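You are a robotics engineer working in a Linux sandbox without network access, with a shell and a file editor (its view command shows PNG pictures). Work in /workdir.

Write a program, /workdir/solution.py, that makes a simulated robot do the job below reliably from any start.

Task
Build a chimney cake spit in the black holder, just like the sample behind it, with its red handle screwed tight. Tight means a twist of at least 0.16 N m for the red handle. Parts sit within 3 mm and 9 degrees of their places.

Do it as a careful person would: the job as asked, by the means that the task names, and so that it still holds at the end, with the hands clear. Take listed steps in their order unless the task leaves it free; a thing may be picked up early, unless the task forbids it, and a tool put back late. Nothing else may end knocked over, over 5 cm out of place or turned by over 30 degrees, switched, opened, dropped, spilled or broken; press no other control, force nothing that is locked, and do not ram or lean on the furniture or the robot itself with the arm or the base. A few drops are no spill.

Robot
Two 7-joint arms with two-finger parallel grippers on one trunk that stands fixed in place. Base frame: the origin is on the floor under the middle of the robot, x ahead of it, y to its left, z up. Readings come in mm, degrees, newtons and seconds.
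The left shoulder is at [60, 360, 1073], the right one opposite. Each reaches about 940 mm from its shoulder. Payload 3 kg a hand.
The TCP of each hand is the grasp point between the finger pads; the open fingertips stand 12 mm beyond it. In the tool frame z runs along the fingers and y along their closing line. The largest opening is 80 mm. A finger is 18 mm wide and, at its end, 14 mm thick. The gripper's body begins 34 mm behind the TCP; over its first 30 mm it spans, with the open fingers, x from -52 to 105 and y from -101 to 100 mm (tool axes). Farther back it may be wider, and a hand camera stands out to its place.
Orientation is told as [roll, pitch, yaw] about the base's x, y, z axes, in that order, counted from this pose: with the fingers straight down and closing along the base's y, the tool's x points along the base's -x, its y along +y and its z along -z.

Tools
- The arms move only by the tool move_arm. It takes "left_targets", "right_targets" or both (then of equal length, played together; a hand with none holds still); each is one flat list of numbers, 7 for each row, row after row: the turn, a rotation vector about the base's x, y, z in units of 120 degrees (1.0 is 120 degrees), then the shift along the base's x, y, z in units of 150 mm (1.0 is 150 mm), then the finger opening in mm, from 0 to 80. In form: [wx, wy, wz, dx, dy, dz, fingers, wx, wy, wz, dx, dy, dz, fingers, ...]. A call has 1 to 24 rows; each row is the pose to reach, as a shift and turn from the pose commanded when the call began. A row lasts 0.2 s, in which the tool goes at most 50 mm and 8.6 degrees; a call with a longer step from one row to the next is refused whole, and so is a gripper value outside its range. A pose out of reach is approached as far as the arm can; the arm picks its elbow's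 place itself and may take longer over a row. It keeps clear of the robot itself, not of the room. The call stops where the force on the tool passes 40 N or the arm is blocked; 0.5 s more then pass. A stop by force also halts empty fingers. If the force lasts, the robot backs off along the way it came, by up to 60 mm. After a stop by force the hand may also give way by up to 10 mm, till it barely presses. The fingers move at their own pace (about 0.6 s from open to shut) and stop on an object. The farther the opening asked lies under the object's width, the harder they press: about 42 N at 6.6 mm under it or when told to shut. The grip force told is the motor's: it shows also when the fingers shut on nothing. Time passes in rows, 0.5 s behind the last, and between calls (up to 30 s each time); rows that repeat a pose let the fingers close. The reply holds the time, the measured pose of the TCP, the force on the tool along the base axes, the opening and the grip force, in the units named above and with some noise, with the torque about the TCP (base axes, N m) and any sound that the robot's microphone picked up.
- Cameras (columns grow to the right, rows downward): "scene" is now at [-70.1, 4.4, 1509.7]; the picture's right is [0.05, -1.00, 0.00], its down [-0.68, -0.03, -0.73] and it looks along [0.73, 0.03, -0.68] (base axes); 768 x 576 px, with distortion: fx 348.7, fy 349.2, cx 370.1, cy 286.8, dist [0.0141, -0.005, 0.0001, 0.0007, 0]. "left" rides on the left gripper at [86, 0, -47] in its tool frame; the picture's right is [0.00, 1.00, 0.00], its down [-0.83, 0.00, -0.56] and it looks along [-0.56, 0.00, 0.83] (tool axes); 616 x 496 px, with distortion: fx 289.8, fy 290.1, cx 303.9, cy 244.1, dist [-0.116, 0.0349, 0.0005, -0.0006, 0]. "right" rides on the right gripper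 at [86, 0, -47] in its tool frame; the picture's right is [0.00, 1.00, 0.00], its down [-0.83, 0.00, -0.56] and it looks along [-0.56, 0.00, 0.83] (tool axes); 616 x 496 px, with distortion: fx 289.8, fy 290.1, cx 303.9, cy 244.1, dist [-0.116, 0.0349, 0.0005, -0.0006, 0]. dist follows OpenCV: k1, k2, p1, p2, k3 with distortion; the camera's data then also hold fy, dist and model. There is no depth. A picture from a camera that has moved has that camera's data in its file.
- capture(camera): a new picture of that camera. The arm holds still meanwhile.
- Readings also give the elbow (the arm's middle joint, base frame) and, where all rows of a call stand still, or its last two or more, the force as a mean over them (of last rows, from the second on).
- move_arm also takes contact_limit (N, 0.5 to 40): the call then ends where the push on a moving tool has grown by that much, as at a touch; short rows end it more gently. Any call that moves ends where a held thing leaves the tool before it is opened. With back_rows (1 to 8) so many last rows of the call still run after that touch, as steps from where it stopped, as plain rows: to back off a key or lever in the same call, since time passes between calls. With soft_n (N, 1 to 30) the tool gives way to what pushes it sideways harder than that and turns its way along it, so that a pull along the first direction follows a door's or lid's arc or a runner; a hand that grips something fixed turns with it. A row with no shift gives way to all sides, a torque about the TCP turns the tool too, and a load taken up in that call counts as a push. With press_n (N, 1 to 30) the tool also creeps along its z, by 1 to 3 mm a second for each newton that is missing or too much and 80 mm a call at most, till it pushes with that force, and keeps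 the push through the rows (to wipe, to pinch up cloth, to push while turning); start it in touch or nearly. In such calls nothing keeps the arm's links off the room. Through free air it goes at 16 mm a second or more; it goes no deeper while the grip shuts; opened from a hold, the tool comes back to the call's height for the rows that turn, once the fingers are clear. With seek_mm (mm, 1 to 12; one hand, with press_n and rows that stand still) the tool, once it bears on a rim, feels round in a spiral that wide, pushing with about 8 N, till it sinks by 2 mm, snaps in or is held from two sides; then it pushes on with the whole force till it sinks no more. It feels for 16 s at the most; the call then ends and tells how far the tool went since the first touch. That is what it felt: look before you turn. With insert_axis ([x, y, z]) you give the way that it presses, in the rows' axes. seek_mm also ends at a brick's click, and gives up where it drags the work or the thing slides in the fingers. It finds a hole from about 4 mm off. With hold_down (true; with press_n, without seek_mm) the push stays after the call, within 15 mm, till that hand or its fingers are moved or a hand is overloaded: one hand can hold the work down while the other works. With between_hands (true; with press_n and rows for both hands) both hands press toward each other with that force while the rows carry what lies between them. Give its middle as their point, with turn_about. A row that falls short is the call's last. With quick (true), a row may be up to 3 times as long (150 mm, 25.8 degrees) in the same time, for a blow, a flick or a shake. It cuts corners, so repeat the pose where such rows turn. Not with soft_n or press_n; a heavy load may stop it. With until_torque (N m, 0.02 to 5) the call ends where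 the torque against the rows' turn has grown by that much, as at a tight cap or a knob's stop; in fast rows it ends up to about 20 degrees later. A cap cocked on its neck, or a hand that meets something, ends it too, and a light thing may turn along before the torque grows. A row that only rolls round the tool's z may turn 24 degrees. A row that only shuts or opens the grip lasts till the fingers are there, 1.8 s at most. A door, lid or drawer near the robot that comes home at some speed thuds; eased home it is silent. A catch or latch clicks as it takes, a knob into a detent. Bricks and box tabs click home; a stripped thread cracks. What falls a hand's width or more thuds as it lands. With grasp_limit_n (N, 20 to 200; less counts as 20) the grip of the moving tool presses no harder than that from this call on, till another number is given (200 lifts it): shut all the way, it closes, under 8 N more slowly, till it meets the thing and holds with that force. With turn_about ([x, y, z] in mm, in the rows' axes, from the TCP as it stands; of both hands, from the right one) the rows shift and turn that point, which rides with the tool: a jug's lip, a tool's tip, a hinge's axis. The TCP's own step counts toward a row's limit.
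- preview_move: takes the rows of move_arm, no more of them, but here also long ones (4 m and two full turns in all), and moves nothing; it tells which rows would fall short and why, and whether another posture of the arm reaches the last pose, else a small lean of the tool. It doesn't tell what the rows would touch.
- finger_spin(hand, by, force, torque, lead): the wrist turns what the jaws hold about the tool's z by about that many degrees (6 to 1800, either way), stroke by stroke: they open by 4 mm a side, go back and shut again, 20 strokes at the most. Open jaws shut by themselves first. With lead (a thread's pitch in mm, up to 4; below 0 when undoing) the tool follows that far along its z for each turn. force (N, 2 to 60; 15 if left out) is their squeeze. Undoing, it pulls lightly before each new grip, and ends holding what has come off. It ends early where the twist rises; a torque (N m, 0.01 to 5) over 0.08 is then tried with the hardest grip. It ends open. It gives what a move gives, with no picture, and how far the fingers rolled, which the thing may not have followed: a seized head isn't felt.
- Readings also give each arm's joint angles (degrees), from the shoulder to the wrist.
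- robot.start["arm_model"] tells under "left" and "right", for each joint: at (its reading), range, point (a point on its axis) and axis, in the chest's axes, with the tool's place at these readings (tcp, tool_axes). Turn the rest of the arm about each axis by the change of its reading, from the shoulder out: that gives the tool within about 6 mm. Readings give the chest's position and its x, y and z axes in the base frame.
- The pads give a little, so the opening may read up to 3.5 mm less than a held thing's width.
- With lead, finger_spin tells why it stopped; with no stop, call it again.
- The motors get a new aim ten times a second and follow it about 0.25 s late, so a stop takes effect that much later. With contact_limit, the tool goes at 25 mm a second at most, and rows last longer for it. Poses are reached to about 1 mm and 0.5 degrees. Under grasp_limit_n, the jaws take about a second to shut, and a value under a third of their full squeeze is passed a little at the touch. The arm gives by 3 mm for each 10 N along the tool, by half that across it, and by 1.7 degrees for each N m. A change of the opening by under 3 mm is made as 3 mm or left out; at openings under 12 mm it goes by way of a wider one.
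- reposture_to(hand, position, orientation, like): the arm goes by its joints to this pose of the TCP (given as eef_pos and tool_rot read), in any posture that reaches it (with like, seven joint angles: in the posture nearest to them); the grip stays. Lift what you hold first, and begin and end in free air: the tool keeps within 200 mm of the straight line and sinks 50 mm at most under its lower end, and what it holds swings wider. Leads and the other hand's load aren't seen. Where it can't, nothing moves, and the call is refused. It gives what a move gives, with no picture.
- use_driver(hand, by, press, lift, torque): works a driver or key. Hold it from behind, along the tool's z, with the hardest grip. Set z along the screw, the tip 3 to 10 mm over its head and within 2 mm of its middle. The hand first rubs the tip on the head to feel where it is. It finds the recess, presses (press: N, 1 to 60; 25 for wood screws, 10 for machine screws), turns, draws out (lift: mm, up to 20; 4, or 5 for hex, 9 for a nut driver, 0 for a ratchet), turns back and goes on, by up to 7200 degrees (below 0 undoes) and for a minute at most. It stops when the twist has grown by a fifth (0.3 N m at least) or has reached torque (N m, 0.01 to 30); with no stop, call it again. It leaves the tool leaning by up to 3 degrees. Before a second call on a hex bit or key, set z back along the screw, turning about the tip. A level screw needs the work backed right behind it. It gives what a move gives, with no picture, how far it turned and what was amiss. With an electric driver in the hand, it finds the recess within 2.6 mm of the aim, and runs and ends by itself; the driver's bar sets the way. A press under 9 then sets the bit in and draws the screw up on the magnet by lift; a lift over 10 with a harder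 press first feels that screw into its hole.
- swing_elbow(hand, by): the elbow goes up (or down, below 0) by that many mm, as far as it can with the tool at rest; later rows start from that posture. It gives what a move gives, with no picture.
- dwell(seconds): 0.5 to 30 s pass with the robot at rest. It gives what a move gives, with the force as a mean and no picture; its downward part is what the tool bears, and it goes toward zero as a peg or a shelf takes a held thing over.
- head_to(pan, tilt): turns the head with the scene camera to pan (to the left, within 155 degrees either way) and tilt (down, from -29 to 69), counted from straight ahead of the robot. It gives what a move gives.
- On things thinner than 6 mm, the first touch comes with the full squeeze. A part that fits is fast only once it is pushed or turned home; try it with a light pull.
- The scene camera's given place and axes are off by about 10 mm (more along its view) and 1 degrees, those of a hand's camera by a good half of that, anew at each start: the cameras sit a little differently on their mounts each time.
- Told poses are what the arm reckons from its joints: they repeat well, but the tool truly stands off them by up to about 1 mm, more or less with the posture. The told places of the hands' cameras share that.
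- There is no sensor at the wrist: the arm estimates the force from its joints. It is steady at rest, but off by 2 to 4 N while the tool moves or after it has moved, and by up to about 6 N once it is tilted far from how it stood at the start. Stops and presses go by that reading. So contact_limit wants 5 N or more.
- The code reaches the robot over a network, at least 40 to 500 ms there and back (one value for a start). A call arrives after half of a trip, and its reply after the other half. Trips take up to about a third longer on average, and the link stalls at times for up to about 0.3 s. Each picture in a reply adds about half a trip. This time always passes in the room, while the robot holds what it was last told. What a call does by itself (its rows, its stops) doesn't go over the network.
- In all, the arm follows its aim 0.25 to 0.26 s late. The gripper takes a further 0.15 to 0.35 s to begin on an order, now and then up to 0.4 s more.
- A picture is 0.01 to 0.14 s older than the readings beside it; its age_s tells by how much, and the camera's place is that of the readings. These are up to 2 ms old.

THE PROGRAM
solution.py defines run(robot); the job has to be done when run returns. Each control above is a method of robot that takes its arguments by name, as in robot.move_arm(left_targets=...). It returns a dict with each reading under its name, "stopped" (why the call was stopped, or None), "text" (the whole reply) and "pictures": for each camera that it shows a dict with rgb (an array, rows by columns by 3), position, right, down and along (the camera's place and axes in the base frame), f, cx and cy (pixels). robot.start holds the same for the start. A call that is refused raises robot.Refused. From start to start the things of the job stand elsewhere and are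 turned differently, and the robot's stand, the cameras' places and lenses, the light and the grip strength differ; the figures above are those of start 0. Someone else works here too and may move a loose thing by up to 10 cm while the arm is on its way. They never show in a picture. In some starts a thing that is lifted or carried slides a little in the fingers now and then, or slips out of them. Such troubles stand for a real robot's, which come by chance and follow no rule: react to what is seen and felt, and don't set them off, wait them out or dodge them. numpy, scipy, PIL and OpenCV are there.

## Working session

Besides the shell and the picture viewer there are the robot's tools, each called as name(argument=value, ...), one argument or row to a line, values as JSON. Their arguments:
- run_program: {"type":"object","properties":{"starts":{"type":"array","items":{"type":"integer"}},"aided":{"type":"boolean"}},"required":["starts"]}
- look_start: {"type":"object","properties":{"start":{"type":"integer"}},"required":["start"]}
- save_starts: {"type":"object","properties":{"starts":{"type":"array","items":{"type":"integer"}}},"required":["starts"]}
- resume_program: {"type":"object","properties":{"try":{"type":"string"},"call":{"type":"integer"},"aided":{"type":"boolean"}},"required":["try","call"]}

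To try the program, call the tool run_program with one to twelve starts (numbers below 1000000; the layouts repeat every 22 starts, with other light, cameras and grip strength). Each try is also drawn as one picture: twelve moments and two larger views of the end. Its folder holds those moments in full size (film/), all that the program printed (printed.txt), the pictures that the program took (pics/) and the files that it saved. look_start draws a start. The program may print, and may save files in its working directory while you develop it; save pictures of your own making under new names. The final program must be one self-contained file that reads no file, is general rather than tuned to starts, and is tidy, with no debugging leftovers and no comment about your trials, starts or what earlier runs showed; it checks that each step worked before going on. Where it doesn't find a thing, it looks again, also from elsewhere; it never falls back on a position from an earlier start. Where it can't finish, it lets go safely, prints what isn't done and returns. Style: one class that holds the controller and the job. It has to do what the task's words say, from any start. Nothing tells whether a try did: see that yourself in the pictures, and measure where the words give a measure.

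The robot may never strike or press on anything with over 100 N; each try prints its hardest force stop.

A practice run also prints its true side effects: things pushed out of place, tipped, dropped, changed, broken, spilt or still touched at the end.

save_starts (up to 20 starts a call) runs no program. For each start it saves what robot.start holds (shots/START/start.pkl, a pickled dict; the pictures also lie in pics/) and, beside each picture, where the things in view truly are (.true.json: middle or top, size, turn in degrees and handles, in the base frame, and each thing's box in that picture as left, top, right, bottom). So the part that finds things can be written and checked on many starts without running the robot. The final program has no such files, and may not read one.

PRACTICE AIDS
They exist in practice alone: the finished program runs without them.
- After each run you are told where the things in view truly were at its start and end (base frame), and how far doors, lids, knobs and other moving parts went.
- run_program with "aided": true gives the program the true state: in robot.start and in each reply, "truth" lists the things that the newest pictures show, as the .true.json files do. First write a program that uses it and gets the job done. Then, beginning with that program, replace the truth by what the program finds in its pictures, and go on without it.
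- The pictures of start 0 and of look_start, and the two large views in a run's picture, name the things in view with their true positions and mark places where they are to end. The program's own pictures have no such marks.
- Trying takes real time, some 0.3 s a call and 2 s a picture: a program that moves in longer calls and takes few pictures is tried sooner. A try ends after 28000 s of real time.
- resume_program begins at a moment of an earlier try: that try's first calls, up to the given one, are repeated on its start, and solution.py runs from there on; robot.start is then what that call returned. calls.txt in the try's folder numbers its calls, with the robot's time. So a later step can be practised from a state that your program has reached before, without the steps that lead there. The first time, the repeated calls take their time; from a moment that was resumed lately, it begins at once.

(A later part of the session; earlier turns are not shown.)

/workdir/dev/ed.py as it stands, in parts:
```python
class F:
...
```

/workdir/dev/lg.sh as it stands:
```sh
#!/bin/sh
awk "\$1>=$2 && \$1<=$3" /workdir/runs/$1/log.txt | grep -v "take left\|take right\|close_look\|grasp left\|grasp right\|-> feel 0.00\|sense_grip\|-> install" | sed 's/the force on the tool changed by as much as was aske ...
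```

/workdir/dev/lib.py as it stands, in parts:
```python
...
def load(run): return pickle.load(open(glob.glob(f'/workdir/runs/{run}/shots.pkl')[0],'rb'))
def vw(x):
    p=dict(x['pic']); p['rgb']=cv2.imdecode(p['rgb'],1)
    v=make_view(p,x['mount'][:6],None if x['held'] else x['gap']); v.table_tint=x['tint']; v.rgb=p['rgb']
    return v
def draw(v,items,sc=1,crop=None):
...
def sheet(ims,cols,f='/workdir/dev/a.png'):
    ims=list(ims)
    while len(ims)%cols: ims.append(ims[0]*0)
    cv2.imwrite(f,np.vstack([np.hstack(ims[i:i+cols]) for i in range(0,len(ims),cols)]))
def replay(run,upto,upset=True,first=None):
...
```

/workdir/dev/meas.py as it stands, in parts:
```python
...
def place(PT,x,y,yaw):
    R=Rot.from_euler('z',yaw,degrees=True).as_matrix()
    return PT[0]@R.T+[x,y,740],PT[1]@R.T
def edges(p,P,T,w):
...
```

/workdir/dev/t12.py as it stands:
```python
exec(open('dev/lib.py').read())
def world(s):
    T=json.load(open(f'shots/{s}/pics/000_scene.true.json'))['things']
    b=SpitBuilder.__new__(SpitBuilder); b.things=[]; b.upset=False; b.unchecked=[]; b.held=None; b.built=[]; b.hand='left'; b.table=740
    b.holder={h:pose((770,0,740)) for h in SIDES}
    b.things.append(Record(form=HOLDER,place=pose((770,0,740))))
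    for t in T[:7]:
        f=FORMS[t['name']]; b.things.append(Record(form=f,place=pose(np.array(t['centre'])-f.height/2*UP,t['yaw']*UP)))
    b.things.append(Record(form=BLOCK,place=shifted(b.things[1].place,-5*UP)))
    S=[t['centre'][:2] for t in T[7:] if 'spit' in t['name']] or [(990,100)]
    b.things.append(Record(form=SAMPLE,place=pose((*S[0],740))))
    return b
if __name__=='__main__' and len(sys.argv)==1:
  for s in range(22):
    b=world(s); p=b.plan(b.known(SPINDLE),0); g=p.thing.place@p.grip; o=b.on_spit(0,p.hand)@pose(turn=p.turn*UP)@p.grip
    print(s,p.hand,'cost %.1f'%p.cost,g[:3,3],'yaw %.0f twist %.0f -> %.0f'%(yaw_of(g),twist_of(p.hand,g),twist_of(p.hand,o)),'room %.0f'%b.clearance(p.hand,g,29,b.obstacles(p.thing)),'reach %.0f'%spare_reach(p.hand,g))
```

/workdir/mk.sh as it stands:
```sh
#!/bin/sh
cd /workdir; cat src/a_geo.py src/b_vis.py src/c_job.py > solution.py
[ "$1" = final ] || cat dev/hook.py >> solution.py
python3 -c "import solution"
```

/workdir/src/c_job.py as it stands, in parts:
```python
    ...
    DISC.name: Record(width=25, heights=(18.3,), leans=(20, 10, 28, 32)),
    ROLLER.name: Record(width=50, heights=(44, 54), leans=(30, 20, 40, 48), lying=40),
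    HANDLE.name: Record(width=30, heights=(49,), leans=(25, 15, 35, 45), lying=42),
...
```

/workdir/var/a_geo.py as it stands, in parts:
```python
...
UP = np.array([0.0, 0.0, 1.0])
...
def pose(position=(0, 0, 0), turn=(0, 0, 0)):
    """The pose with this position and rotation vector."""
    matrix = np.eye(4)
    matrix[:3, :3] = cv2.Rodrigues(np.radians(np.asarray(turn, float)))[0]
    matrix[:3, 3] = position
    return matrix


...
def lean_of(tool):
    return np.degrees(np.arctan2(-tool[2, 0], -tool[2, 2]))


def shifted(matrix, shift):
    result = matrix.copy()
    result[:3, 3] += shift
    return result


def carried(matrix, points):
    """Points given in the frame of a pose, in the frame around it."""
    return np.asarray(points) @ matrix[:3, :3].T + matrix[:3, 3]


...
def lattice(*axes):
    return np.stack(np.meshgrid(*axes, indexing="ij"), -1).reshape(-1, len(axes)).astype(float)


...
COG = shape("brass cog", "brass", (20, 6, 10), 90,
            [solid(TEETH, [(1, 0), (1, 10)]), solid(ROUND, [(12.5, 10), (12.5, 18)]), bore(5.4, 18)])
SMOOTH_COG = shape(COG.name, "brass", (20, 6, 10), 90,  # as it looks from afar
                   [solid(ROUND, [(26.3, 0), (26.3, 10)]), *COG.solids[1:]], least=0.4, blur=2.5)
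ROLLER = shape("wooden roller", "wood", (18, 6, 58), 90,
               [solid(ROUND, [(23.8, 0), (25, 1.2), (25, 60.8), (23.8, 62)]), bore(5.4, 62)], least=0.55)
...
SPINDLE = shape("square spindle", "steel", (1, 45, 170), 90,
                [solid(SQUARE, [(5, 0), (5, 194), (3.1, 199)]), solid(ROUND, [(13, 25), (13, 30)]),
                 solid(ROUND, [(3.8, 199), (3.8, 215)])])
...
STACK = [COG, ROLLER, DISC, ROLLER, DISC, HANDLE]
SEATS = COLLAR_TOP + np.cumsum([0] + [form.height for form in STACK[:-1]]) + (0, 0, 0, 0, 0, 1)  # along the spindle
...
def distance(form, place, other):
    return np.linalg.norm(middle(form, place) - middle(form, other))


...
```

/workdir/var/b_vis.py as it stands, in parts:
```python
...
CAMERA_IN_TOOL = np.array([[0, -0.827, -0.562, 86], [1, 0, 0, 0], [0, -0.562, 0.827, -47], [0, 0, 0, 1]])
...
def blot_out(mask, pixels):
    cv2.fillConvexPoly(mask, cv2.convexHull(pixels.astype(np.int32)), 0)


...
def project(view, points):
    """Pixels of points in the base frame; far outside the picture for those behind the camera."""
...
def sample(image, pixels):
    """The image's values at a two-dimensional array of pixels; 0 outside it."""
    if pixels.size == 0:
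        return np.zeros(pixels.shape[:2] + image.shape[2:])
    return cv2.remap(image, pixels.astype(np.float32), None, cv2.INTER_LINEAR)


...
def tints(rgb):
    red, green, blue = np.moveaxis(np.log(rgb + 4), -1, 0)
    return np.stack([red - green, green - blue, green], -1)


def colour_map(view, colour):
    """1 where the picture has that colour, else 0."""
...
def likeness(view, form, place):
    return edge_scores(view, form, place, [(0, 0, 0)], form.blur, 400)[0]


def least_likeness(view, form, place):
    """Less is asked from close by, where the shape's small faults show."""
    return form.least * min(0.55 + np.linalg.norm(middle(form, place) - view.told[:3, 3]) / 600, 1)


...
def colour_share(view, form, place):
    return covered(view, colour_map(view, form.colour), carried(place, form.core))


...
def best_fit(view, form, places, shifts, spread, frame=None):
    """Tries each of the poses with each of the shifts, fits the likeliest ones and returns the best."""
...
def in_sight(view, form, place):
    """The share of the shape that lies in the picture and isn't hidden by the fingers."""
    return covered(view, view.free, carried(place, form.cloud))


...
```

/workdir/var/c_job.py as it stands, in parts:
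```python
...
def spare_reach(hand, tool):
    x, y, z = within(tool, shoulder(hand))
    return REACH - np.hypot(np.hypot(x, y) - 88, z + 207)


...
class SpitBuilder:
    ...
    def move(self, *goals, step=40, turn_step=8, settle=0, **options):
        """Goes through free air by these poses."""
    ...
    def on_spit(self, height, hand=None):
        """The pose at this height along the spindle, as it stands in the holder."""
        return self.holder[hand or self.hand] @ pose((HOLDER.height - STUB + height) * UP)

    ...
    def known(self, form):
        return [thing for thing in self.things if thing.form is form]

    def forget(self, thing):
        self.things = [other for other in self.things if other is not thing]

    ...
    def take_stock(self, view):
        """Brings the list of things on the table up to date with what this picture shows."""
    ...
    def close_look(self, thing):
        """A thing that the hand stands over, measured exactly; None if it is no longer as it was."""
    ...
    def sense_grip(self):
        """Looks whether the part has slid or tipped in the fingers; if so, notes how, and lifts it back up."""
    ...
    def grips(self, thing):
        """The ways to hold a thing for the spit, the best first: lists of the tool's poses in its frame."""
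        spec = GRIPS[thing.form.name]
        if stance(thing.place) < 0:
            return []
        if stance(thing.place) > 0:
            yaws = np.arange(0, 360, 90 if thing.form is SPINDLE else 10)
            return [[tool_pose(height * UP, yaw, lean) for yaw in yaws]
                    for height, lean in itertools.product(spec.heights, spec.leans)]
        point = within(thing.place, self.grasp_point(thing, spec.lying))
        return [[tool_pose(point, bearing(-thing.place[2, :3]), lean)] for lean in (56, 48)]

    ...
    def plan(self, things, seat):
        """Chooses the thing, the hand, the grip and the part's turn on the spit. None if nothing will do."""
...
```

resume_program(
  try="034_start64",
  call=154,
  aided=true,
)

```text
start 64: the program ran to its end; ended at 375 s after 7 calls; force stops 0; side effects: spit roller is still touched; picture: runs/038_start64/film.png
truly, at the start (base frame, mm): square spindle middle [848.0, -121.0, 852.0], turned -70.0 degrees; brass cog middle [770.0, 91.0, 749.0], turned -94.0 degrees; wooden roller middle [760.0, 188.0, 771.0], turned -84.0 degrees; guard disc middle [639.0, -129.0, 747.0], turned -65.0 degrees; wooden roller middle [808.0, 299.0, 771.0], turned -129.0 degrees; guard disc middle [666.0, 122.0, 747.0], turned -100.0 degrees; red handle middle [797.0, -238.0, 777.0], turned -111.0 degrees; spindle block middle [848.0, -121.0, 755.0], turned -70.0 degrees
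truly, at the end (base frame, mm): square spindle middle [770.0, 0.0, 856.0], turned -87.0 degrees; brass cog middle [771.0, -1.0, 788.0], turned -87.0 degrees; wooden roller middle [770.0, 0.0, 1030.0], turned -90.0 degrees; guard disc middle [771.0, 0.0, 866.0], turned -87.0 degrees; wooden roller middle [771.0, 0.0, 828.0], turned -87.0 degrees; guard disc middle [666.0, 122.0, 747.0], turned -100.0 degrees; red handle middle [797.0, -238.0, 777.0], turned -111.0 degrees; sample spit middle [970.0, 75.0, 886.0], turned -79.0 degrees; spindle block middle [848.0, -121.0, 755.0], turned -70.0 degrees
034_start64 grip 30.6 49.6
carried
```

resume_program(
  try="034_start66",
  call=190,
  aided=true,
)

```text
start 66: the program ran to its end; ended at 408 s after 7 calls; force stops 0; side effects: spit roller is still touched; picture: runs/039_start66/film.png
truly, at the start (base frame, mm): square spindle middle [877.0, -105.0, 852.0], turned -75.0 degrees; brass cog middle [677.0, 128.0, 749.0], turned -91.0 degrees; wooden roller middle [776.0, 144.0, 771.0], turned -106.0 degrees; guard disc middle [723.0, -177.0, 747.0], turned -41.0 degrees; wooden roller middle [803.0, 225.0, 771.0], turned -124.0 degrees; guard disc middle [708.0, 265.0, 747.0], turned -126.0 degrees; red handle middle [645.0, -254.0, 777.0], turned -97.0 degrees
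truly, at the end (base frame, mm): square spindle middle [770.0, 0.0, 856.0], turned -88.0 degrees; brass cog middle [770.0, -1.0, 788.0], turned -87.0 degrees; wooden roller middle [771.0, 0.0, 828.0], turned -88.0 degrees; guard disc middle [723.0, -177.0, 747.0], turned -41.0 degrees; wooden roller middle [771.0, 0.0, 1030.0], turned -90.0 degrees; guard disc middle [771.0, -1.0, 866.0], turned -178.0 degrees; red handle middle [645.0, -254.0, 777.0], turned -97.0 degrees; spindle block middle [856.0, -82.0, 755.0], turned -78.0 degrees; sample spit middle [1060.0, 100.0, 886.0], turned -121.0 degrees
034_start66 grip 35.4 50.1
carried
```

resume_program(
  try="033_start57",
  call=83,
  aided=true,
)

```text
start 57: the program ran to its end; ended at 209 s after 8 calls; force stops 0; side effects: spit roller is still touched; picture: runs/040_start57/film.png
truly, at the start (base frame, mm): square spindle middle [869.0, -150.0, 852.0], turned -79.0 degrees; brass cog middle [608.0, 70.0, 749.0], turned -71.0 degrees; wooden roller middle [806.0, 168.0, 771.0], turned -93.0 degrees; guard disc middle [670.0, -162.0, 747.0], turned -50.0 degrees; wooden roller middle [713.0, 282.0, 771.0], turned -100.0 degrees; guard disc middle [685.0, 195.0, 747.0], turned -66.0 degrees; red handle middle [695.0, -249.0, 777.0], turned -130.0 degrees
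truly, at the end (base frame, mm): square spindle middle [770.0, 0.0, 856.0], turned -92.0 degrees; brass cog middle [770.0, 1.0, 788.0], turned -92.0 degrees; wooden roller middle [806.0, 168.0, 771.0], turned -93.0 degrees; guard disc middle [670.0, -162.0, 747.0], turned -50.0 degrees; wooden roller middle [770.0, 0.0, 1030.0], turned -89.0 degrees; guard disc middle [685.0, 195.0, 747.0], turned -66.0 degrees; red handle middle [695.0, -249.0, 777.0], turned -130.0 degrees; sample spit middle [966.0, 0.0, 886.0], turned -120.0 degrees; spindle block middle [869.0, -150.0, 755.0], turned -79.0 degrees
033_start57 grip 20.4 49.6
carried
```

```bash
cd /workdir; cat dev/t17.py; sed -i 's/heights=(44, 54), leans=(30, 20, 40, 48)/heights=(44, 54), leans=(10, 20, 30, 40, 48)/' src/c_job.py; time python3 dev/t17.py | tail -30
```

```text
import sys; sys.argv.append('x')
exec(open('dev/t12.py').read())
for s in range(22):
    b=world(s); out=[]; t0=time.time()
    for form,seat in [(SPINDLE,0),*zip(STACK,SEATS)]:
        p=b.plan(b.known(form),seat)
        if not p: out.append('NONE '+form.name); break
        b.hand=p.hand; b.forget(p.thing); low=b.on_spit(seat)@pose(turn=p.turn*UP)@p.grip; h=0
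        if seat in (30,48):
            t=tool_pose(low[:3,3],yaw_of(low),57); c=b.obstacles(spit=False)
            h=max([k for k in range(0,120,2) if b.clearance(p.hand,shifted(t,k*UP),opening_for(p.width),c)<6]+[0])
        out.append('%s%.0f'%(p.hand[0],p.cost)+('^%d'%h if h else '')); b.built.append((form,seat))
    print(s,*out,'%.0fs'%(time.time()-t0))
0 r7 r11 l9 l6 l7 r11 r5 6s
1 r8 r13 l8 l6 l8 l6 r6 7s
2 r10 l12 l8 l6 l9 r10 r5 6s
3 r9 r11 l9 l6 l8 r7 r5 6s
4 r7 l15 l8 l6 l7 l7 r6 7s
5 r10 l11 l7 l6 l9 l6 r6 6s
6 r7 r12 l7 l6 l9 l8 r6 6s
7 r12 r12 l8 l6 l7 r6 r7 7s
8 r7 r12 l7 l6 l6 r7 r6 6s
9 r9 l13 l7 l6 l8 r8 r6 6s
10 r11 r14 l7 l6 l6 r7 r5 7s
11 r11 l12 l7 l6 l16 l7 l6 6s
12 r8 r15 l7 l6 l7 r8 r6 4s
13 r9 r11 l8 l6 l6 l7 r6 7s
14 r8 r11 l7 l6 l7 r10 r5 6s
15 r7 r11 l8 l6 l7 l6 r6 6s
16 r9 l12 l9 l6 l7 l8 r7 7s
17 r10 l23^8 l7 l6 l7 l6 l6 7s
18 r8 r11 l8 l6 l7 r6 r5 6s
19 r7 l11 l8 l6 l9 l7 r7 6s
20 r7 l28 l7 l6 l6 l6 r6 5s
21 r17 l28^2 l7 l6 l7 l6 r6 6s
real	2m17.347s
user	2m14.351s
sys	0m0.146s
```

```bash
cd /workdir && cat > dev/t20.py <<'EOF'
import sys; sys.argv.append('x')
exec(open('dev/t12.py').read())
from multiprocessing import Pool
def job(s):
    b=world(s); out=[]
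    for form,seat in [(SPINDLE,0),*zip(STACK,SEATS)]:
        p=b.plan(b.known(form),seat)
        b.hand=p.hand; b.forget(p.thing)
        over=b.on_spit(250)@pose(turn=p.turn*UP)@p.grip
        out.append('%s l%.0f h%.0f'%(p.hand[0],lean_of(p.grip),p.grip[2,3])+(' sp%.0f/%.0f'%(spare_reach(p.hand,over),spare_reach(p.hand,p.thing.place@p.grip)) if form is ROLLER else '')); b.built.append((form,seat))
    return '%d '%s+' | '.join(out[1:])
with Pool(4) as p: print('\n'.join(p.map(job,range(22))))
EOF
python3 dev/t20.py
```

```text
0 r l20 h26 | l l10 h44 sp26/68 | l l20 h18 | l l20 h44 sp61/93 | r l20 h18 | r l25 h49
1 r l20 h26 | l l20 h44 sp60/114 | l l20 h18 | l l30 h44 sp93/87 | l l20 h18 | r l25 h49
2 l l20 h26 | l l20 h44 sp60/107 | l l20 h18 | l l20 h44 sp61/42 | r l20 h18 | r l25 h49
3 r l20 h26 | l l20 h44 sp58/28 | l l20 h18 | l l30 h44 sp89/69 | r l20 h18 | r l25 h49
4 l l35 h26 | l l20 h44 sp61/106 | l l20 h18 | l l20 h44 sp60/111 | l l20 h18 | r l25 h49
5 l l20 h26 | l l20 h44 sp61/51 | l l20 h18 | l l30 h44 sp82/56 | l l20 h18 | r l25 h49
6 r l20 h26 | l l10 h44 sp26/145 | l l20 h18 | l l20 h44 sp50/56 | l l28 h18 | r l25 h49
7 r l20 h26 | l l20 h44 sp56/104 | l l20 h18 | l l30 h44 sp93/43 | r l20 h18 | r l25 h49
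8 r l20 h26 | l l20 h44 sp61/121 | l l20 h18 | l l20 h44 sp61/155 | r l20 h18 | r l25 h49
9 l l20 h26 | l l20 h44 sp58/164 | l l20 h18 | l l20 h44 sp60/62 | r l20 h18 | r l25 h49
10 r l20 h26 | l l20 h44 sp60/145 | l l20 h18 | l l20 h44 sp61/142 | r l20 h18 | r l25 h49
11 l l20 h26 | l l10 h44 sp26/51 | l l20 h18 | l l48 h54 sp128/7 | l l20 h18 | l l25 h49
12 r l30 h26 | l l20 h44 sp58/144 | l l20 h18 | l l20 h44 sp61/68 | r l20 h18 | r l25 h49
13 r l20 h26 | l l20 h44 sp61/190 | l l20 h18 | l l20 h44 sp61/86 | l l20 h18 | r l25 h49
14 r l20 h26 | l l20 h44 sp61/155 | l l20 h18 | l l20 h44 sp61/71 | r l28 h18 | r l25 h49
15 r l20 h26 | l l10 h44 sp26/96 | l l20 h18 | l l30 h44 sp90/46 | l l20 h18 | r l25 h49
16 l l20 h26 | l l20 h44 sp58/106 | l l20 h18 | l l20 h44 sp61/45 | l l28 h18 | r l25 h49
17 l l20 h26 | l l20 h44 sp60/141 | l l20 h18 | l l20 h44 sp61/61 | l l20 h18 | l l25 h49
18 r l20 h26 | l l20 h44 sp58/102 | l l20 h18 | l l20 h44 sp61/52 | r l20 h18 | r l25 h49
19 l l20 h26 | l l20 h44 sp58/40 | l l20 h18 | l l40 h44 sp109/74 | l l20 h18 | r l25 h49
20 l l10 h26 | l l20 h44 sp61/84 | l l20 h18 | l l20 h44 sp61/136 | l l20 h18 | r l25 h49
21 l l30 h26 | l l30 h44 sp92/178 | l l20 h18 | l l20 h44 sp61/80 | l l20 h18 | r l25 h49
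```

```bash
cd /workdir && sed -i 's/for height, lean in itertools.product(spec.heights, spec.leans)\]/for lean, height in itertools.product(spec.leans, spec.heights)]/' src/c_job.py && python3 dev/t20.py | awk -F'|' '{print $2 $4}' && ./mk.sh
```

```text
 l l10 h44 sp26/68  l l10 h44 sp26/71 
 l l10 h54 sp23/90  l l20 h54 sp58/65 
 l l20 h54 sp58/108  l l10 h44 sp26/28 
 l l10 h44 sp26/29  l l20 h44 sp61/58 
 l l10 h44 sp26/104  l l10 h44 sp25/86 
 l l20 h44 sp61/51  l l20 h44 sp54/38 
 l l10 h44 sp26/145  l l20 h44 sp50/56 
 l l20 h44 sp56/104  l l20 h44 sp61/25 
 l l10 h44 sp26/97  l l10 h44 sp26/129 
 l l10 h54 sp24/140  l l10 h44 sp25/30 
 l l20 h44 sp60/145  l l10 h44 sp26/117 
 l l10 h44 sp26/51  l l48 h54 sp128/7 
 l l10 h44 sp26/117  l l20 h44 sp61/68 
 l l10 h44 sp26/169  l l20 h44 sp61/86 
 l l10 h44 sp26/132  l l10 h44 sp26/49 
 l l10 h44 sp26/96  l l20 h44 sp60/28 
 l l10 h44 sp23/65  l l20 h44 sp61/45 
 l l20 h44 sp60/141  l l20 h44 sp61/61 
 l l10 h44 sp25/88  l l20 h44 sp61/52 
 l l20 h44 sp58/40  l l20 h44 sp50/39 
 l l10 h54 sp24/80  l l10 h44 sp26/111 
 l l20 h44 sp61/160  l l10 h44 sp26/57 
```

run_program(
  starts=[57,60,64,66,43,45,25,36],
  aided=true,
)

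```text
start 57: the program ran to its end; ended at 584 s after 259 calls; force stops 0; side effects: none; picture: runs/041_start57/film.png
truly, at the start (base frame, mm): square spindle middle [869.0, -150.0, 852.0], turned -79.0 degrees; brass cog middle [608.0, 70.0, 749.0], turned -71.0 degrees; wooden roller middle [806.0, 168.0, 771.0], turned -93.0 degrees; guard disc middle [670.0, -162.0, 747.0], turned -50.0 degrees; wooden roller middle [713.0, 282.0, 771.0], turned -100.0 degrees; guard disc middle [685.0, 195.0, 747.0], turned -66.0 degrees; red handle middle [695.0, -249.0, 777.0], turned -130.0 degrees
truly, at the end (base frame, mm): square spindle middle [770.0, 0.0, 856.0], turned -90.0 degrees; brass cog middle [770.0, 1.0, 788.0], turned -91.0 degrees; wooden roller middle [770.0, 1.0, 904.0], turned -91.0 degrees; guard disc middle [770.0, 0.0, 942.0], turned -4.0 degrees; wooden roller middle [770.0, 0.0, 828.0], turned -90.0 degrees; guard disc middle [770.0, 0.0, 866.0], turned -91.0 degrees; red handle middle [770.0, 0.0, 987.0], turned -111.0 degrees
271.5 let go high wooden roller 16
clock 584.3 feels 32

start 60: the program ran to its end; ended at 576 s after 267 calls; force stops 0; side effects: none; picture: runs/041_start60/film.png
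truly, at the start (base frame, mm): square spindle middle [811.0, -175.0, 852.0], turned -62.0 degrees; brass cog middle [626.0, 87.0, 749.0], turned -36.0 degrees; wooden roller middle [777.0, 132.0, 771.0], turned -90.0 degrees; guard disc middle [690.0, -54.0, 747.0], turned -65.0 degrees; wooden roller middle [849.0, 170.0, 771.0], turned -103.0 degrees; guard disc middle [714.0, 227.0, 747.0], turned -81.0 degrees; red handle middle [826.0, -296.0, 777.0], turned -92.0 degrees; spindle block middle [811.0, -175.0, 755.0], turned -62.0 degrees
truly, at the end (base frame, mm): square spindle middle [770.0, 0.0, 856.0], turned 0.0 degrees; brass cog middle [771.0, 0.0, 788.0], turned 0.0 degrees; wooden roller middle [770.0, 0.0, 828.0], turned -177.0 degrees; guard disc middle [770.0, 0.0, 942.0], turned -93.0 degrees; wooden roller middle [771.0, 0.0, 904.0], turned -90.0 degrees; guard disc middle [771.0, 0.0, 866.0], turned -90.0 degrees; red handle middle [770.0, 0.0, 987.0], turned -31.0 degrees
158.4 ERROR the held thing left the tool in install:brass cog pick>take
277.9 let go high wooden roller 15
450.9 slid slide [ 5.9 -0. 15.4] [0. 0. 0.] red at [ 770.9 1.2 1000.2] err [-0.2 0.3 18.7] yaw 0 tilt 0/0 NOM [-1.2 -0.3 35.2] yaw 0 tilt 0/0
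clock 575.8 feels 33

start 64: the program ran to its end; ended at 589 s after 260 calls; force stops 0; side effects: none; picture: runs/041_start64/film.png
truly, at the start (base frame, mm): square spindle middle [848.0, -121.0, 852.0], turned -70.0 degrees; brass cog middle [770.0, 91.0, 749.0], turned -94.0 degrees; wooden roller middle [760.0, 188.0, 771.0], turned -84.0 degrees; guard disc middle [639.0, -129.0, 747.0], turned -65.0 degrees; wooden roller middle [808.0, 299.0, 771.0], turned -129.0 degrees; guard disc middle [666.0, 122.0, 747.0], turned -100.0 degrees; red handle middle [797.0, -238.0, 777.0], turned -111.0 degrees; spindle block middle [848.0, -121.0, 755.0], turned -70.0 degrees
truly, at the end (base frame, mm): square spindle middle [770.0, 0.0, 856.0], turned -91.0 degrees; brass cog middle [770.0, 0.0, 788.0], turned -93.0 degrees; wooden roller middle [771.0, 0.0, 904.0], turned -91.0 degrees; guard disc middle [771.0, -1.0, 866.0], turned -91.0 degrees; wooden roller middle [771.0, -1.0, 828.0], turned 180.0 degrees; guard disc middle [770.0, 0.0, 942.0], turned -93.0 degrees; red handle middle [770.0, 0.0, 987.0], turned -133.0 degrees
167.9 take failed brass cog [-0.1 1.6 0.2] yaw -1 tilt 0/0
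282.0 let go high wooden roller 19
384.7 let go high wooden roller 15
clock 588.9 feels 32

start 66: the program ran to its end; ended at 635 s after 290 calls; force stops 0; side effects: none; picture: runs/041_start66/film.png
truly, at the start (base frame, mm): square spindle middle [877.0, -105.0, 852.0], turned -75.0 degrees; brass cog middle [677.0, 128.0, 749.0], turned -91.0 degrees; wooden roller middle [776.0, 144.0, 771.0], turned -106.0 degrees; guard disc middle [723.0, -177.0, 747.0], turned -41.0 degrees; wooden roller middle [803.0, 225.0, 771.0], turned -124.0 degrees; guard disc middle [708.0, 265.0, 747.0], turned -126.0 degrees; red handle middle [645.0, -254.0, 777.0], turned -97.0 degrees
truly, at the end (base frame, mm): square spindle middle [770.0, 0.0, 856.0], turned -91.0 degrees; brass cog middle [770.0, 0.0, 788.0], turned -91.0 degrees; wooden roller middle [770.0, 0.0, 828.0], turned 179.0 degrees; guard disc middle [770.0, 0.0, 942.0], turned -4.0 degrees; wooden roller middle [770.0, 0.0, 904.0], turned 179.0 degrees; guard disc middle [770.0, 0.0, 866.0], turned 179.0 degrees; red handle middle [770.0, 0.0, 987.0], turned -42.0 degrees
250.1 let go high wooden roller 16
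345.7 let go high wooden roller 15
411.6 ERROR the held thing left the tool in install:red handle pick>take
419.1 fallen plan_rescue right cost 13.0 [ 826.4 -148.8 757.9] y36 l32 turn 0
443.0 fallen plan right cost 5.8 [ 624.1 -186.8 757.9] y-24 l34 turn 20
clock 635.3 feels 35

start 43: the program ran to its end; ended at 569 s after 273 calls; force stops 0; side effects: none; picture: runs/041_start43/film.png
truly, at the start (base frame, mm): square spindle middle [913.0, -141.0, 852.0], turned -88.0 degrees; brass cog middle [831.0, 78.0, 749.0], turned -45.0 degrees; wooden roller middle [713.0, 114.0, 771.0], turned -92.0 degrees; guard disc middle [638.0, -48.0, 747.0], turned -63.0 degrees; wooden roller middle [817.0, 212.0, 771.0], turned -112.0 degrees; guard disc middle [728.0, 270.0, 747.0], turned -90.0 degrees; red handle middle [736.0, -159.0, 777.0], turned -129.0 degrees
truly, at the end (base frame, mm): square spindle middle [770.0, 0.0, 856.0], turned -92.0 degrees; brass cog middle [770.0, 0.0, 788.0], turned -2.0 degrees; wooden roller middle [770.0, -1.0, 828.0], turned -93.0 degrees; guard disc middle [770.0, 0.0, 942.0], turned -89.0 degrees; wooden roller middle [770.0, 0.0, 904.0], turned -92.0 degrees; guard disc middle [770.0, -1.0, 866.0], turned -92.0 degrees; red handle middle [770.0, 0.0, 987.0], turned -126.0 degrees
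264.8 ERROR the held thing left the tool in install:guard disc pick>take
363.2 let go high wooden roller 15
clock 569.1 feels 33

start 45: the program ran to its end; ended at 611 s after 272 calls; force stops 0; side effects: none; picture: runs/041_start45/film.png
truly, at the start (base frame, mm): square spindle middle [825.0, -134.0, 852.0], turned -124.0 degrees; brass cog middle [674.0, 93.0, 749.0], turned -74.0 degrees; wooden roller middle [801.0, 110.0, 771.0], turned -109.0 degrees; guard disc middle [643.0, -44.0, 747.0], turned -83.0 degrees; wooden roller middle [801.0, 296.0, 771.0], turned -134.0 degrees; guard disc middle [662.0, 292.0, 747.0], turned -101.0 degrees; red handle middle [734.0, -215.0, 777.0], turned -76.0 degrees; sample spit middle [951.0, 229.0, 886.0], turned -72.0 degrees
truly, at the end (base frame, mm): square spindle middle [770.0, -1.0, 856.0], turned -91.0 degrees; brass cog middle [769.0, 0.0, 788.0], turned -2.0 degrees; wooden roller middle [770.0, -1.0, 904.0], turned -91.0 degrees; guard disc middle [770.0, -1.0, 866.0], turned -91.0 degrees; wooden roller middle [769.0, 0.0, 828.0], turned 176.0 degrees; guard disc middle [769.0, 0.0, 942.0], turned -94.0 degrees; red handle middle [770.0, -1.0, 987.0], turned -73.0 degrees
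227.2 ERROR the held thing left the tool in install:wooden roller pick>take
284.8 let go high wooden roller 15
clock 611.1 feels 33

start 25: the program ran to its end; ended at 711 s after 316 calls; force stops 0; side effects: none; picture: runs/041_start25/film.png
truly, at the start (base frame, mm): square spindle middle [895.0, -130.0, 852.0], turned -119.0 degrees; brass cog middle [633.0, 85.0, 749.0], turned -99.0 degrees; wooden roller middle [823.0, 136.0, 771.0], turned -43.0 degrees; guard disc middle [755.0, -139.0, 747.0], turned -87.0 degrees; wooden roller middle [851.0, 234.0, 771.0], turned -150.0 degrees; guard disc middle [651.0, 227.0, 747.0], turned -81.0 degrees; red handle middle [718.0, -276.0, 777.0], turned -101.0 degrees
truly, at the end (base frame, mm): square spindle middle [770.0, 0.0, 856.0], turned -90.0 degrees; brass cog middle [770.0, -1.0, 788.0], turned -90.0 degrees; wooden roller middle [769.0, 0.0, 828.0], turned -90.0 degrees; guard disc middle [770.0, 0.0, 942.0], turned -94.0 degrees; wooden roller middle [770.0, -1.0, 904.0], turned 91.0 degrees; guard disc middle [770.0, -1.0, 866.0], turned -90.0 degrees; red handle middle [770.0, 0.0, 987.0], turned -71.0 degrees
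107.9 slid slide [19. -0. 12.4] [ 0.1 -0. 0. ] squa at [ 891.8 -128.6 799.5] err [-2.2 1. 22. ] yaw 0 tilt 0/0 NOM [-2. 0.8 44.7] yaw 0 tilt 0/0
175.7 ERROR the held thing left the tool in install:brass cog pick>take
183.5 fallen plan_rescue left cost 8.2 [632.2 84.7 757.6] y-29 l0 turn 0
197.1 take failed brass cog [-1.8 -0.3 -0.4] yaw -0 tilt 180/0
307.5 let go high wooden roller 15
389.9 heard: thud
389.9 ERROR the held thing left the tool in install:wooden roller put_on>engage>travel
418.8 fallen plan left cost 8.8 [818.5 269.6 764.6] y88 l34 turn 0
clock 710.7 feels 42

start 36: the program ran to its end; ended at 536 s after 258 calls; force stops 0; side effects: none; picture: runs/041_start36/film.png
truly, at the start (base frame, mm): square spindle middle [835.0, -232.0, 852.0], turned -98.0 degrees; brass cog middle [602.0, 104.0, 749.0], turned -64.0 degrees; wooden roller middle [739.0, 190.0, 771.0], turned -67.0 degrees; guard disc middle [711.0, -207.0, 747.0], turned -47.0 degrees; wooden roller middle [837.0, 299.0, 771.0], turned -106.0 degrees; guard disc middle [654.0, 264.0, 747.0], turned -113.0 degrees; red handle middle [681.0, -292.0, 777.0], turned -109.0 degrees; spindle block middle [835.0, -232.0, 755.0], turned -98.0 degrees
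truly, at the end (base frame, mm): square spindle middle [770.0, 0.0, 856.0], turned -91.0 degrees; brass cog middle [770.0, 0.0, 788.0], turned -92.0 degrees; wooden roller middle [769.0, 0.0, 828.0], turned -91.0 degrees; guard disc middle [770.0, 0.0, 942.0], turned 1.0 degrees; wooden roller middle [770.0, 0.0, 904.0], turned -93.0 degrees; guard disc middle [770.0, 0.0, 866.0], turned -92.0 degrees; red handle middle [770.0, 0.0, 987.0], turned -86.0 degrees
227.5 slid slide [ 0.9 0. -2.9] [-0. 0. -0.1] wood at [ 767.9 0. 1001.8] err [-2. 1. 2.8] yaw -0 tilt 0/0 NOM [-0.8 0.3 0.1] yaw -0 tilt 0/0
247.7 let go high wooden roller 16
345.2 let go high wooden roller 15
clock 535.7 feels 32
```

```bash
cd /workdir && dev/lg.sh 041_start25 376 400 | cut -c1-150; dev/lg.sh 041_start25 175 215 | cut -c1-150;  dev/lg.sh 041_start64 150 180 | cut -c1-150
```

```text
 376.4 pic 37 [15 44 -6 85 2 31 7]
 376.4 stock hold[770 0] spit[1017 138] bloc[ 894 -130] hand[ 717 -276] roll[851 235] disc[ 754 -140]
 376.4 -> wood at [850.7 234.6 739.6] err [-0.3 0.6 -0.4] yaw -0 tilt 0/0
 381.3 feel left [850.7 234.6 783.6] y-0 l20
 385.8 -> grasp True
 388.0 -> took wooden roller 
 388.0 put_on left 124.00
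 388.0 engage left 215.00 2.00
 388.0 travel left [ 770.5 -0.1 1041.9] y-30 l20
 389.9 !! heard: thud
 389.9 row 5 (left hand): the held thing left the tool; the commanded pose is now the measured one [797.1 159.5 913. ] y-11 l20 [-0.4, 1.3, -0.9] [0.0
 389.9 !! ERROR the held thing left the tool in install:wooden roller put_on>engage>travel
 389.9 let_go_safely left
 391.5 install left wooden roller 124.00 1
 391.5 survey left left
 391.5 travel left [ 610. 160. 1059.6] y0 l8
 397.6 pic 38 [ 26 3 -6 118 -3 51 22]
 397.6 stock hold[770 0] spit[1017 138] bloc[ 894 -130] hand[ 717 -276] roll_[818 261] disc[ 755 -140]
 397.6 lift_over left wooden roller 124.00
 397.6 travel left [711.9 29.6 994.8] y-27 l25
 175.7 row 6 (right hand): the held thing left the tool; the commanded pose is now the measured one [631.6 84.4 819.7] y21 l20 [-0.4, -1.0, -0.8] [0.1
 175.7 !! ERROR the held thing left the tool in install:brass cog pick>take
 175.7 let_go_safely right
 177.0 install right brass cog 30.00 1
 177.0 survey right right
 177.0 travel right [ 610. -160. 1059.6] y0 l8
 183.5 pic 23 [ 25 3 -5 118 -3 51 22]
 183.5 stock hold[770 0] spit[1017 138] bloc[ 894 -130] hand[ 717 -276] roll[822 137] roll[849 236] cog^[632 85] disc[ 754 -139] disc[649 227]
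 183.5 pick right brass cog 30.00
 183.5 plan right brass cog 30.00
 183.5 no plan
 183.5 plan_rescue right brass cog
 183.5 !! fallen plan_rescue left cost 8.2 [632.2 84.7 757.6] y-29 l0 turn 0
 183.5 travel right [ 440. -470. 1069.6] y0 l0
 193.5 travel left [632.2 84.7 877.6] y-29 l0
 197.1 pic 24 [ 22 29 4 108 -3 43 -2]
 197.1 stock hold[770 0] spit[1017 138] bloc[ 894 -130] hand[ 717 -276] roll[855 236] roll[822 137] cog[634 84] disc[651 228] disc[ 754 -139]
 197.1 -> moved None
 197.1 !! take failed brass cog [-1.8 -0.3 -0.4] yaw -0 tilt 180/0
 197.1 plan left brass cog 30.00
 197.1 -> left cost 10.5 [633.6 84.8 765.1] y-41 l20 turn 90
 197.1 travel left [618.1 98.4 881.4] y-41 l20
 205.4 pic 25 [ 11 23 14 126 4 12 -22]
 205.4 stock hold[770 0] spit[1017 138] bloc[ 894 -130] hand[ 717 -276] roll[827 136] roll[855 236] cog[634 86] disc[651 228] disc[ 754 -139]
 205.4 -> bras at [633.7 85.2 739.6] err [-0.3 0.2 -0.4] yaw -1 tilt 0/0
 211.1 feel left [633.7 85.2 765.1] y-42 l20
 156.4 lift_over right square spindle 0
 156.4 travel right [712.2 -29.6 900.7] y27 l25
 158.8 pic 21 [ 20 35 7 104 -11 17 8]
 158.8 -> seat square spindle 4.30
 158.8 install right brass cog 30.00 0
 158.8 pick right brass cog 30.00
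 158.8 plan right brass cog 30.00
 158.8 -> left cost 26.9 [769.9 92.6 765.7] y-125 l10 turn 180
 158.8 travel right [ 440. -470. 1070.2] y0 l0
 163.4 travel left [775.8 101.2 884.7] y-125 l10
 167.9 pic 22 [ 16 54 3 63 7 66 -110]
 167.9 stock hold[770 0] spit[970 76] bloc[ 849 -120] hand[ 798 -238] roll[760 189] roll[808 302] disc[667 123] disc[772 94]
 167.9 -> moved None
 167.9 !! take failed brass cog [-0.1 1.6 0.2] yaw -1 tilt 0/0
 167.9 plan left 30.00
 167.9 no plan
 167.9 plan_rescue left 
 167.9 no plan
 167.9 survey left left 610 160 0
 167.9 travel left [ 610. 160. 1060.2] y0 l8
 175.6 pic 23 [ 39 3 -18 118 -3 51 22]
 175.6 stock hold[770 0] spit[970 76] bloc[ 849 -120] hand[ 796 -237] roll[758 188] roll[807 299] cog[769 91] disc[665 122] disc[ 638 -129]
```

```bash
cd /workdir && cat > /tmp/t.py <<'EOF'
exec(open('/workdir/dev/lib.py').read())
S=load('041_start64'); x=S[22]; v=vw(x)
pl=pose((770,91,740),(0,0,-94))
pl=best_fit(v,COG,[pl],lattice(range(-4,5),range(-4,5),[0]),(1,1,0,0,0,2))
print(pl[:3,3],colour_share(v,COG,pl),likeness(v,SMOOTH_COG,pl),least_likeness(v,SMOOTH_COG,pl),likeness(v,COG,pl),in_sight(v,COG,pl))
print(tints(sample(v.image,project(v,carried(pl,COG.core))[None]))-v.table_tint)
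a=draw(v,[]); 
S=load('041_start25'); v=vw(S[23]); b=draw(v,[])
sheet([a,b],2)
EOF
python3 /tmp/t.py
```

```text
[770.74  91.6  740.  ] 0.0 0.5951035338585284 0.3515861720256876 0.4211490068403756 1.0
[[[0.31 0.69 0.72]
  [0.28 0.56 0.8 ]
  [0.29 0.59 0.79]
  [0.28 0.53 0.81]
  [0.26 0.45 0.82]
  [0.26 0.46 0.83]
  [0.28 0.5  0.81]
  [0.29 0.56 0.8 ]
  [0.3  0.65 0.78]
  [0.3  0.69 0.77]
  [0.31 0.73 0.76]
  [0.3  0.7  0.77]]]
```

View /workdir/dev/a.png

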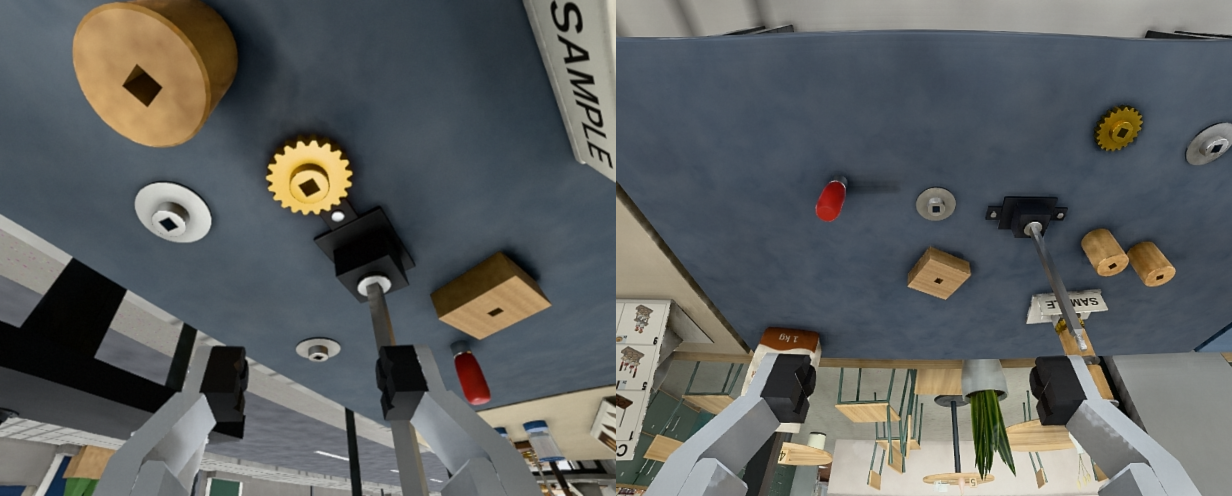

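```bash
cd /workdir && grep -h "not on spit brass" runs/0[23]*/log.txt 2>/dev/null | awk '{print $8,$9}' | sort -n | tr '\n' ';'; echo; grep -h "seat brass" runs/0[23]*/log.txt 2>/dev/null| awk 'NF>7{print $7,$8}' | sort -n | head -12 | tr '\n' ';'; echo;  grep -h "seat brass" runs/0[23]*/log.txt 2>/dev/null| awk 'NF>7{print $8,$7}' | sort -n | head -12 | tr '\n' ';'; echo; for k in square wooden guard red; do echo $k; grep -h "not on spit $k" runs/0[23]*/log.txt 2>/dev/null | awk 'NF>7{print $8}' | sort -n | tail -4 | tr '\n' ';';  grep -h "seat $k" runs/0[23]*/log.txt 2>/dev/null| awk 'NF>7{print $7}' | sort -n | head -6 | tr '\n' ';'; echo; done; grep -h "take failed" runs/03*/log.txt runs/041*/log.txt 2>/dev/null | sed 's/  */ /g' | cut -c1-100
```

```text
-0.08 0.0;-0.03 0.0;-0.03 0.0;-0.03 0.0;-0.02 0.0;-0.02 0.0; ; ; ; ; ; ;0.00 0.0;0.01 0.0;0.03 0.0;0.06 0.0;0.09 0.0;
0.47 0.9166667;0.48 0.9166667;0.48 0.9166667;0.48 0.9166667;0.48 0.9166667;0.50 0.9140625;0.50 0.9166667;0.50 0.9166667;0.50 0.9166667;0.50 0.9166667;0.51 0.9166667;0.51 0.9166667;
0.9041341 0.56;0.9140625 0.50;0.9166667 0.47;0.9166667 0.48;0.9166667 0.48;0.9166667 0.48;0.9166667 0.48;0.9166667 0.50;0.9166667 0.50;0.9166667 0.50;0.9166667 0.50;0.9166667 0.51;
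square
0.04;0.04;0.05;0.05;0.41;0.43;0.47;0.47;0.48;0.48;
wooden
0.11;0.12;0.12;0.13;0.61;0.63;0.64;0.65;0.65;0.66;
guard
0.12;0.13;0.13;0.17;0.43;0.44;0.44;0.44;0.44;0.45;
red
-0.07;-0.04;None;0.01;0.58;0.60;0.60;0.61;0.61;0.62;
 231.3 !! take failed brass cog [-1.5 0.7 -0.2] yaw 1 tilt 180/0
 477.7 !! take failed wooden roller [ 0. -21. -0.2] yaw -0 tilt 90/90
 569.1 !! take failed guard disc [-10. -5.9 -0.2] yaw -32 tilt 180/0
 274.3 !! take failed wooden roller [-72.8 -46.6 -1. ] yaw -2 tilt 0/0
 411.6 !! take failed wooden roller [-1. 7. -1.] yaw 1 tilt 90/90
 157.2 !! take failed brass cog [56.2 -9.4 0. ] yaw -3 tilt 0/0
 201.4 !! take failed wooden roller [ 7.4 -93.8 -0.2] yaw 6 tilt 0/0
 309.8 !! take failed guard disc [ 6.4 96.6 0.1] yaw -4 tilt 0/0
 474.4 !! take failed guard disc [56.6 -8.2 0.1] yaw 3 tilt 0/0
 404.9 !! take failed wooden roller [ 1. -0. -0.1] yaw -0 tilt 90/90
 416.4 !! take failed wooden roller [ 0.5 -0.4 -0.1] yaw 0 tilt 90/90
 456.8 !! take failed wooden roller [ 3. -1. -0.1] yaw -0 tilt 90/90
 406.2 !! take failed wooden roller [ 66.7 -145.6 -33.2] yaw 9 tilt 90/0
 430.6 !! take failed wooden roller [ 66.6 -145.9 -33.2] yaw 8 tilt 90/0
 437.5 !! take failed wooden roller [ 58. -156.2 -33.2] yaw 9 tilt 90/0
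 207.9 !! take failed wooden roller [72.3 13.2 -0.6] yaw -1 tilt 0/0
 365.5 !! take failed wooden roller [ 17.2 -154.8 -32.5] yaw 26 tilt 90/0
 224.0 !! take failed wooden roller [ 18.4 -85. -0.6] yaw -4 tilt 0/0
 153.0 !! take failed brass cog [-4.3 6.1 -0.3] yaw 9 tilt 0/0
 291.3 !! take failed wooden roller [-38.6 70.9 -0.5] yaw 2 tilt 0/0
 197.1 !! take failed brass cog [-1.8 -0.3 -0.4] yaw -0 tilt 180/0
 167.9 !! take failed brass cog [-0.1 1.6 0.2] yaw -1 tilt 0/0
```

```bash
cd /workdir && cat > /tmp/e.py <<'EOF'
exec(open('dev/ed.py').read())
with F('src/b_vis.py') as f:
    f("blot_out(view.free, project(view, carried(told @ np.linalg.inv(CAMERA_IN_TOOL), finger)))","paint(view.free, project(view, carried(told @ np.linalg.inv(CAMERA_IN_TOOL), finger)), 0)")
    f('''def blot_out(mask, pixels):
    cv2.fillConvexPoly(mask, cv2.convexHull(pixels.astype(np.int32)), 0)
''','''def paint(mask, pixels, value):
    cv2.fillConvexPoly(mask, cv2.convexHull(pixels.astype(np.int32)), value)
''')
    f('''    blot_out(view.unclaimed, project(view, carried(place, form.edges[:, 0])))
''','''    paint(view.unclaimed, project(view, carried(place, form.edges[:, 0])), 0)


def expect(view, form, place):
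    """Lets any colour pass where this thing is expected, since metal may glare."""
    paint(colour_map(view, form.colour), project(view, carried(place, form.edges[:, 0])), 1)
''')
with F('src/c_job.py') as f:
    f('''        self.forget(thing)
        self.take_stock(view)
''','''        self.forget(thing)
        expect(view, form, thing.place)
        self.take_stock(view)
''')
    f('''            coloured = form.colour == "steel" or colour_share(view, form, place) > 0.6
            if coloured and likeness(view, outline, place) > 0.35:
''','''            if likeness(view, outline, place) > 0.32:
''')
EOF
python3 /tmp/e.py && ./mk.sh && cat > /tmp/t.py <<'EOF'
exec(open('/workdir/dev/lib.py').read())
b,v=replay('041_start64',21,False)
S=load('041_start64'); x=S[22]; b.hand='left'; b.aim={'left':x['tool']}; b.built=[(SPINDLE,0)]
b.look=lambda: vw(x)
r=b.close_look(b.known(COG)[0]); print(r and r.place, [(t.form.name,t.place[:3,3]) for t in b.things])
EOF
python3 /tmp/t.py; grep -n "seat square" runs/03*/log.txt runs/041*/log.txt 2>/dev/null | awk '{print $7}' | sort -n | uniq -c | tail -8
```

```text
[[  0.06  -1.     0.   770.72]
 [  1.     0.06   0.    91.7 ]
 [  0.     0.     1.   740.16]
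 [  0.     0.     0.     1.  ]] [('black holder', array([769.85,  -0.23, 739.67])), ('sample spit', array([970.14,  75.63, 740.16])), ('spindle block', array([ 848.57, -119.59,  740.16])), ('red handle', array([ 798.4 , -237.68,  740.16])), ('wooden roller', array([759.61, 188.59, 740.16])), ('wooden roller', array([808.08, 302.12, 740.16])), ('brass cog', array([770.72,  91.7 , 740.16])), ('guard disc', array([666.62, 122.7 , 740.16])), ('guard disc', array([ 639.37, -128.77,  740.16]))]
      1 0.36
      1 0.41
      1 0.52
      1 2.06
      1 2.12
      1 2.58
      1 4.30
      1 4.35
```

```bash
cd /workdir && dev/lg.sh 034_start66 92 125 | cut -c1-170; cat > /tmp/e.py <<'EOF'
exec(open('dev/ed.py').read())
with F('src/c_job.py') as f:
    f('''"""Looks whether the part has slid or tipped in the fingers; if so, notes how, and lifts it back up."""''','''"""Tells whether the part has slid or tipped in the fingers; if so, notes how, and lifts it back up."""''')
    f('''        if np.argmax(scores - (0, 0.08, 0.16)) or distance(form, trials[0], expected) > 2.5:
''','''        has_slid = np.argmax(scores - (0, 0.08, 0.16)) > 0 or distance(form, trials[0], expected) > 2.5
        if has_slid:
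''')
    f('''            self.move(shifted(self.aim[self.hand], sunk * UP), step=10)
''','''            self.move(shifted(self.aim[self.hand], sunk * UP), step=10, settle=2)
        return has_slid
''')
    f('''        for _ in range(12 if self.held.form is SPINDLE else 0):
            self.sense_grip()
''','''        for _ in range(15 if self.held.form is SPINDLE else 0):
            if self.sense_grip():
                continue
''')
EOF
python3 /tmp/e.py && ./mk.sh
```

```text
 92.5 -> grasp True
 94.5 -> took square spindle 
 94.5 put_on right 0
 94.5 engage right 25 0.90
 94.5 pic 15 [ 22 55 -9 80 -10 -11 17]
 99.3 !! slid slide [42.6 0. 28.3] [0.1 0. 0. ] squa at [ 876.5 -105.3 799.3] err [-0.5 -0.3 51.8] yaw 1 tilt 0/0 NOM [ -0.1 -0.2 102.9] yaw 1 tilt 0/0
 100.8 pic 16 [ 35 48 -20 88 -5 -9 22]
 105.3 !! slid slide [26.9 -0. 17.2] [0. 0. 0.] squa at [849.8 -79.6 802. ] err [-1.4 0.4 32.5] yaw 0 tilt 0/1 NOM [-0.6 0.6 64.4] yaw 0 tilt 0/1
 106.8 pic 17 [ 48 44 -32 93 -1 -5 28]
 106.8 -> slide [ 0. -0. 0.] [ 0. -0. 0.] squa at [823. -52.2 803.9] err [-2.1 -0.6 0.4] yaw -0 tilt 0/1 NOM [-2.1 -0.6 0.4] yaw -0 tilt 0/1
 112.0 pic 18 [ 60 46 -44 96 2 -2 34]
 112.0 -> slide [ 0. -0. 0.] [ 0. -0. 0.] squa at [796.5 -27.2 806.3] err [-2.5 -0.2 0.8] yaw -0 tilt 0/1 NOM [-2.5 -0.2 0.8] yaw -0 tilt 0/1
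 112.0 travel right [ 771.6 -0.3 1021.7] y0 l56
 116.7 pic 19 [ 71 49 -53 98 6 2 41]
 116.7 -> slide [ 0. -0. 0.] [ 0. -0. 0.] squa at [769.9 -0.8 808.4] err [-1.9 0. -0.1] yaw 0 tilt 0/1 NOM [-1.9 0. -0.1] yaw 0 tilt 0/1
 120.1 feel right [771.6 -0.3 989.7] y0 l56
```

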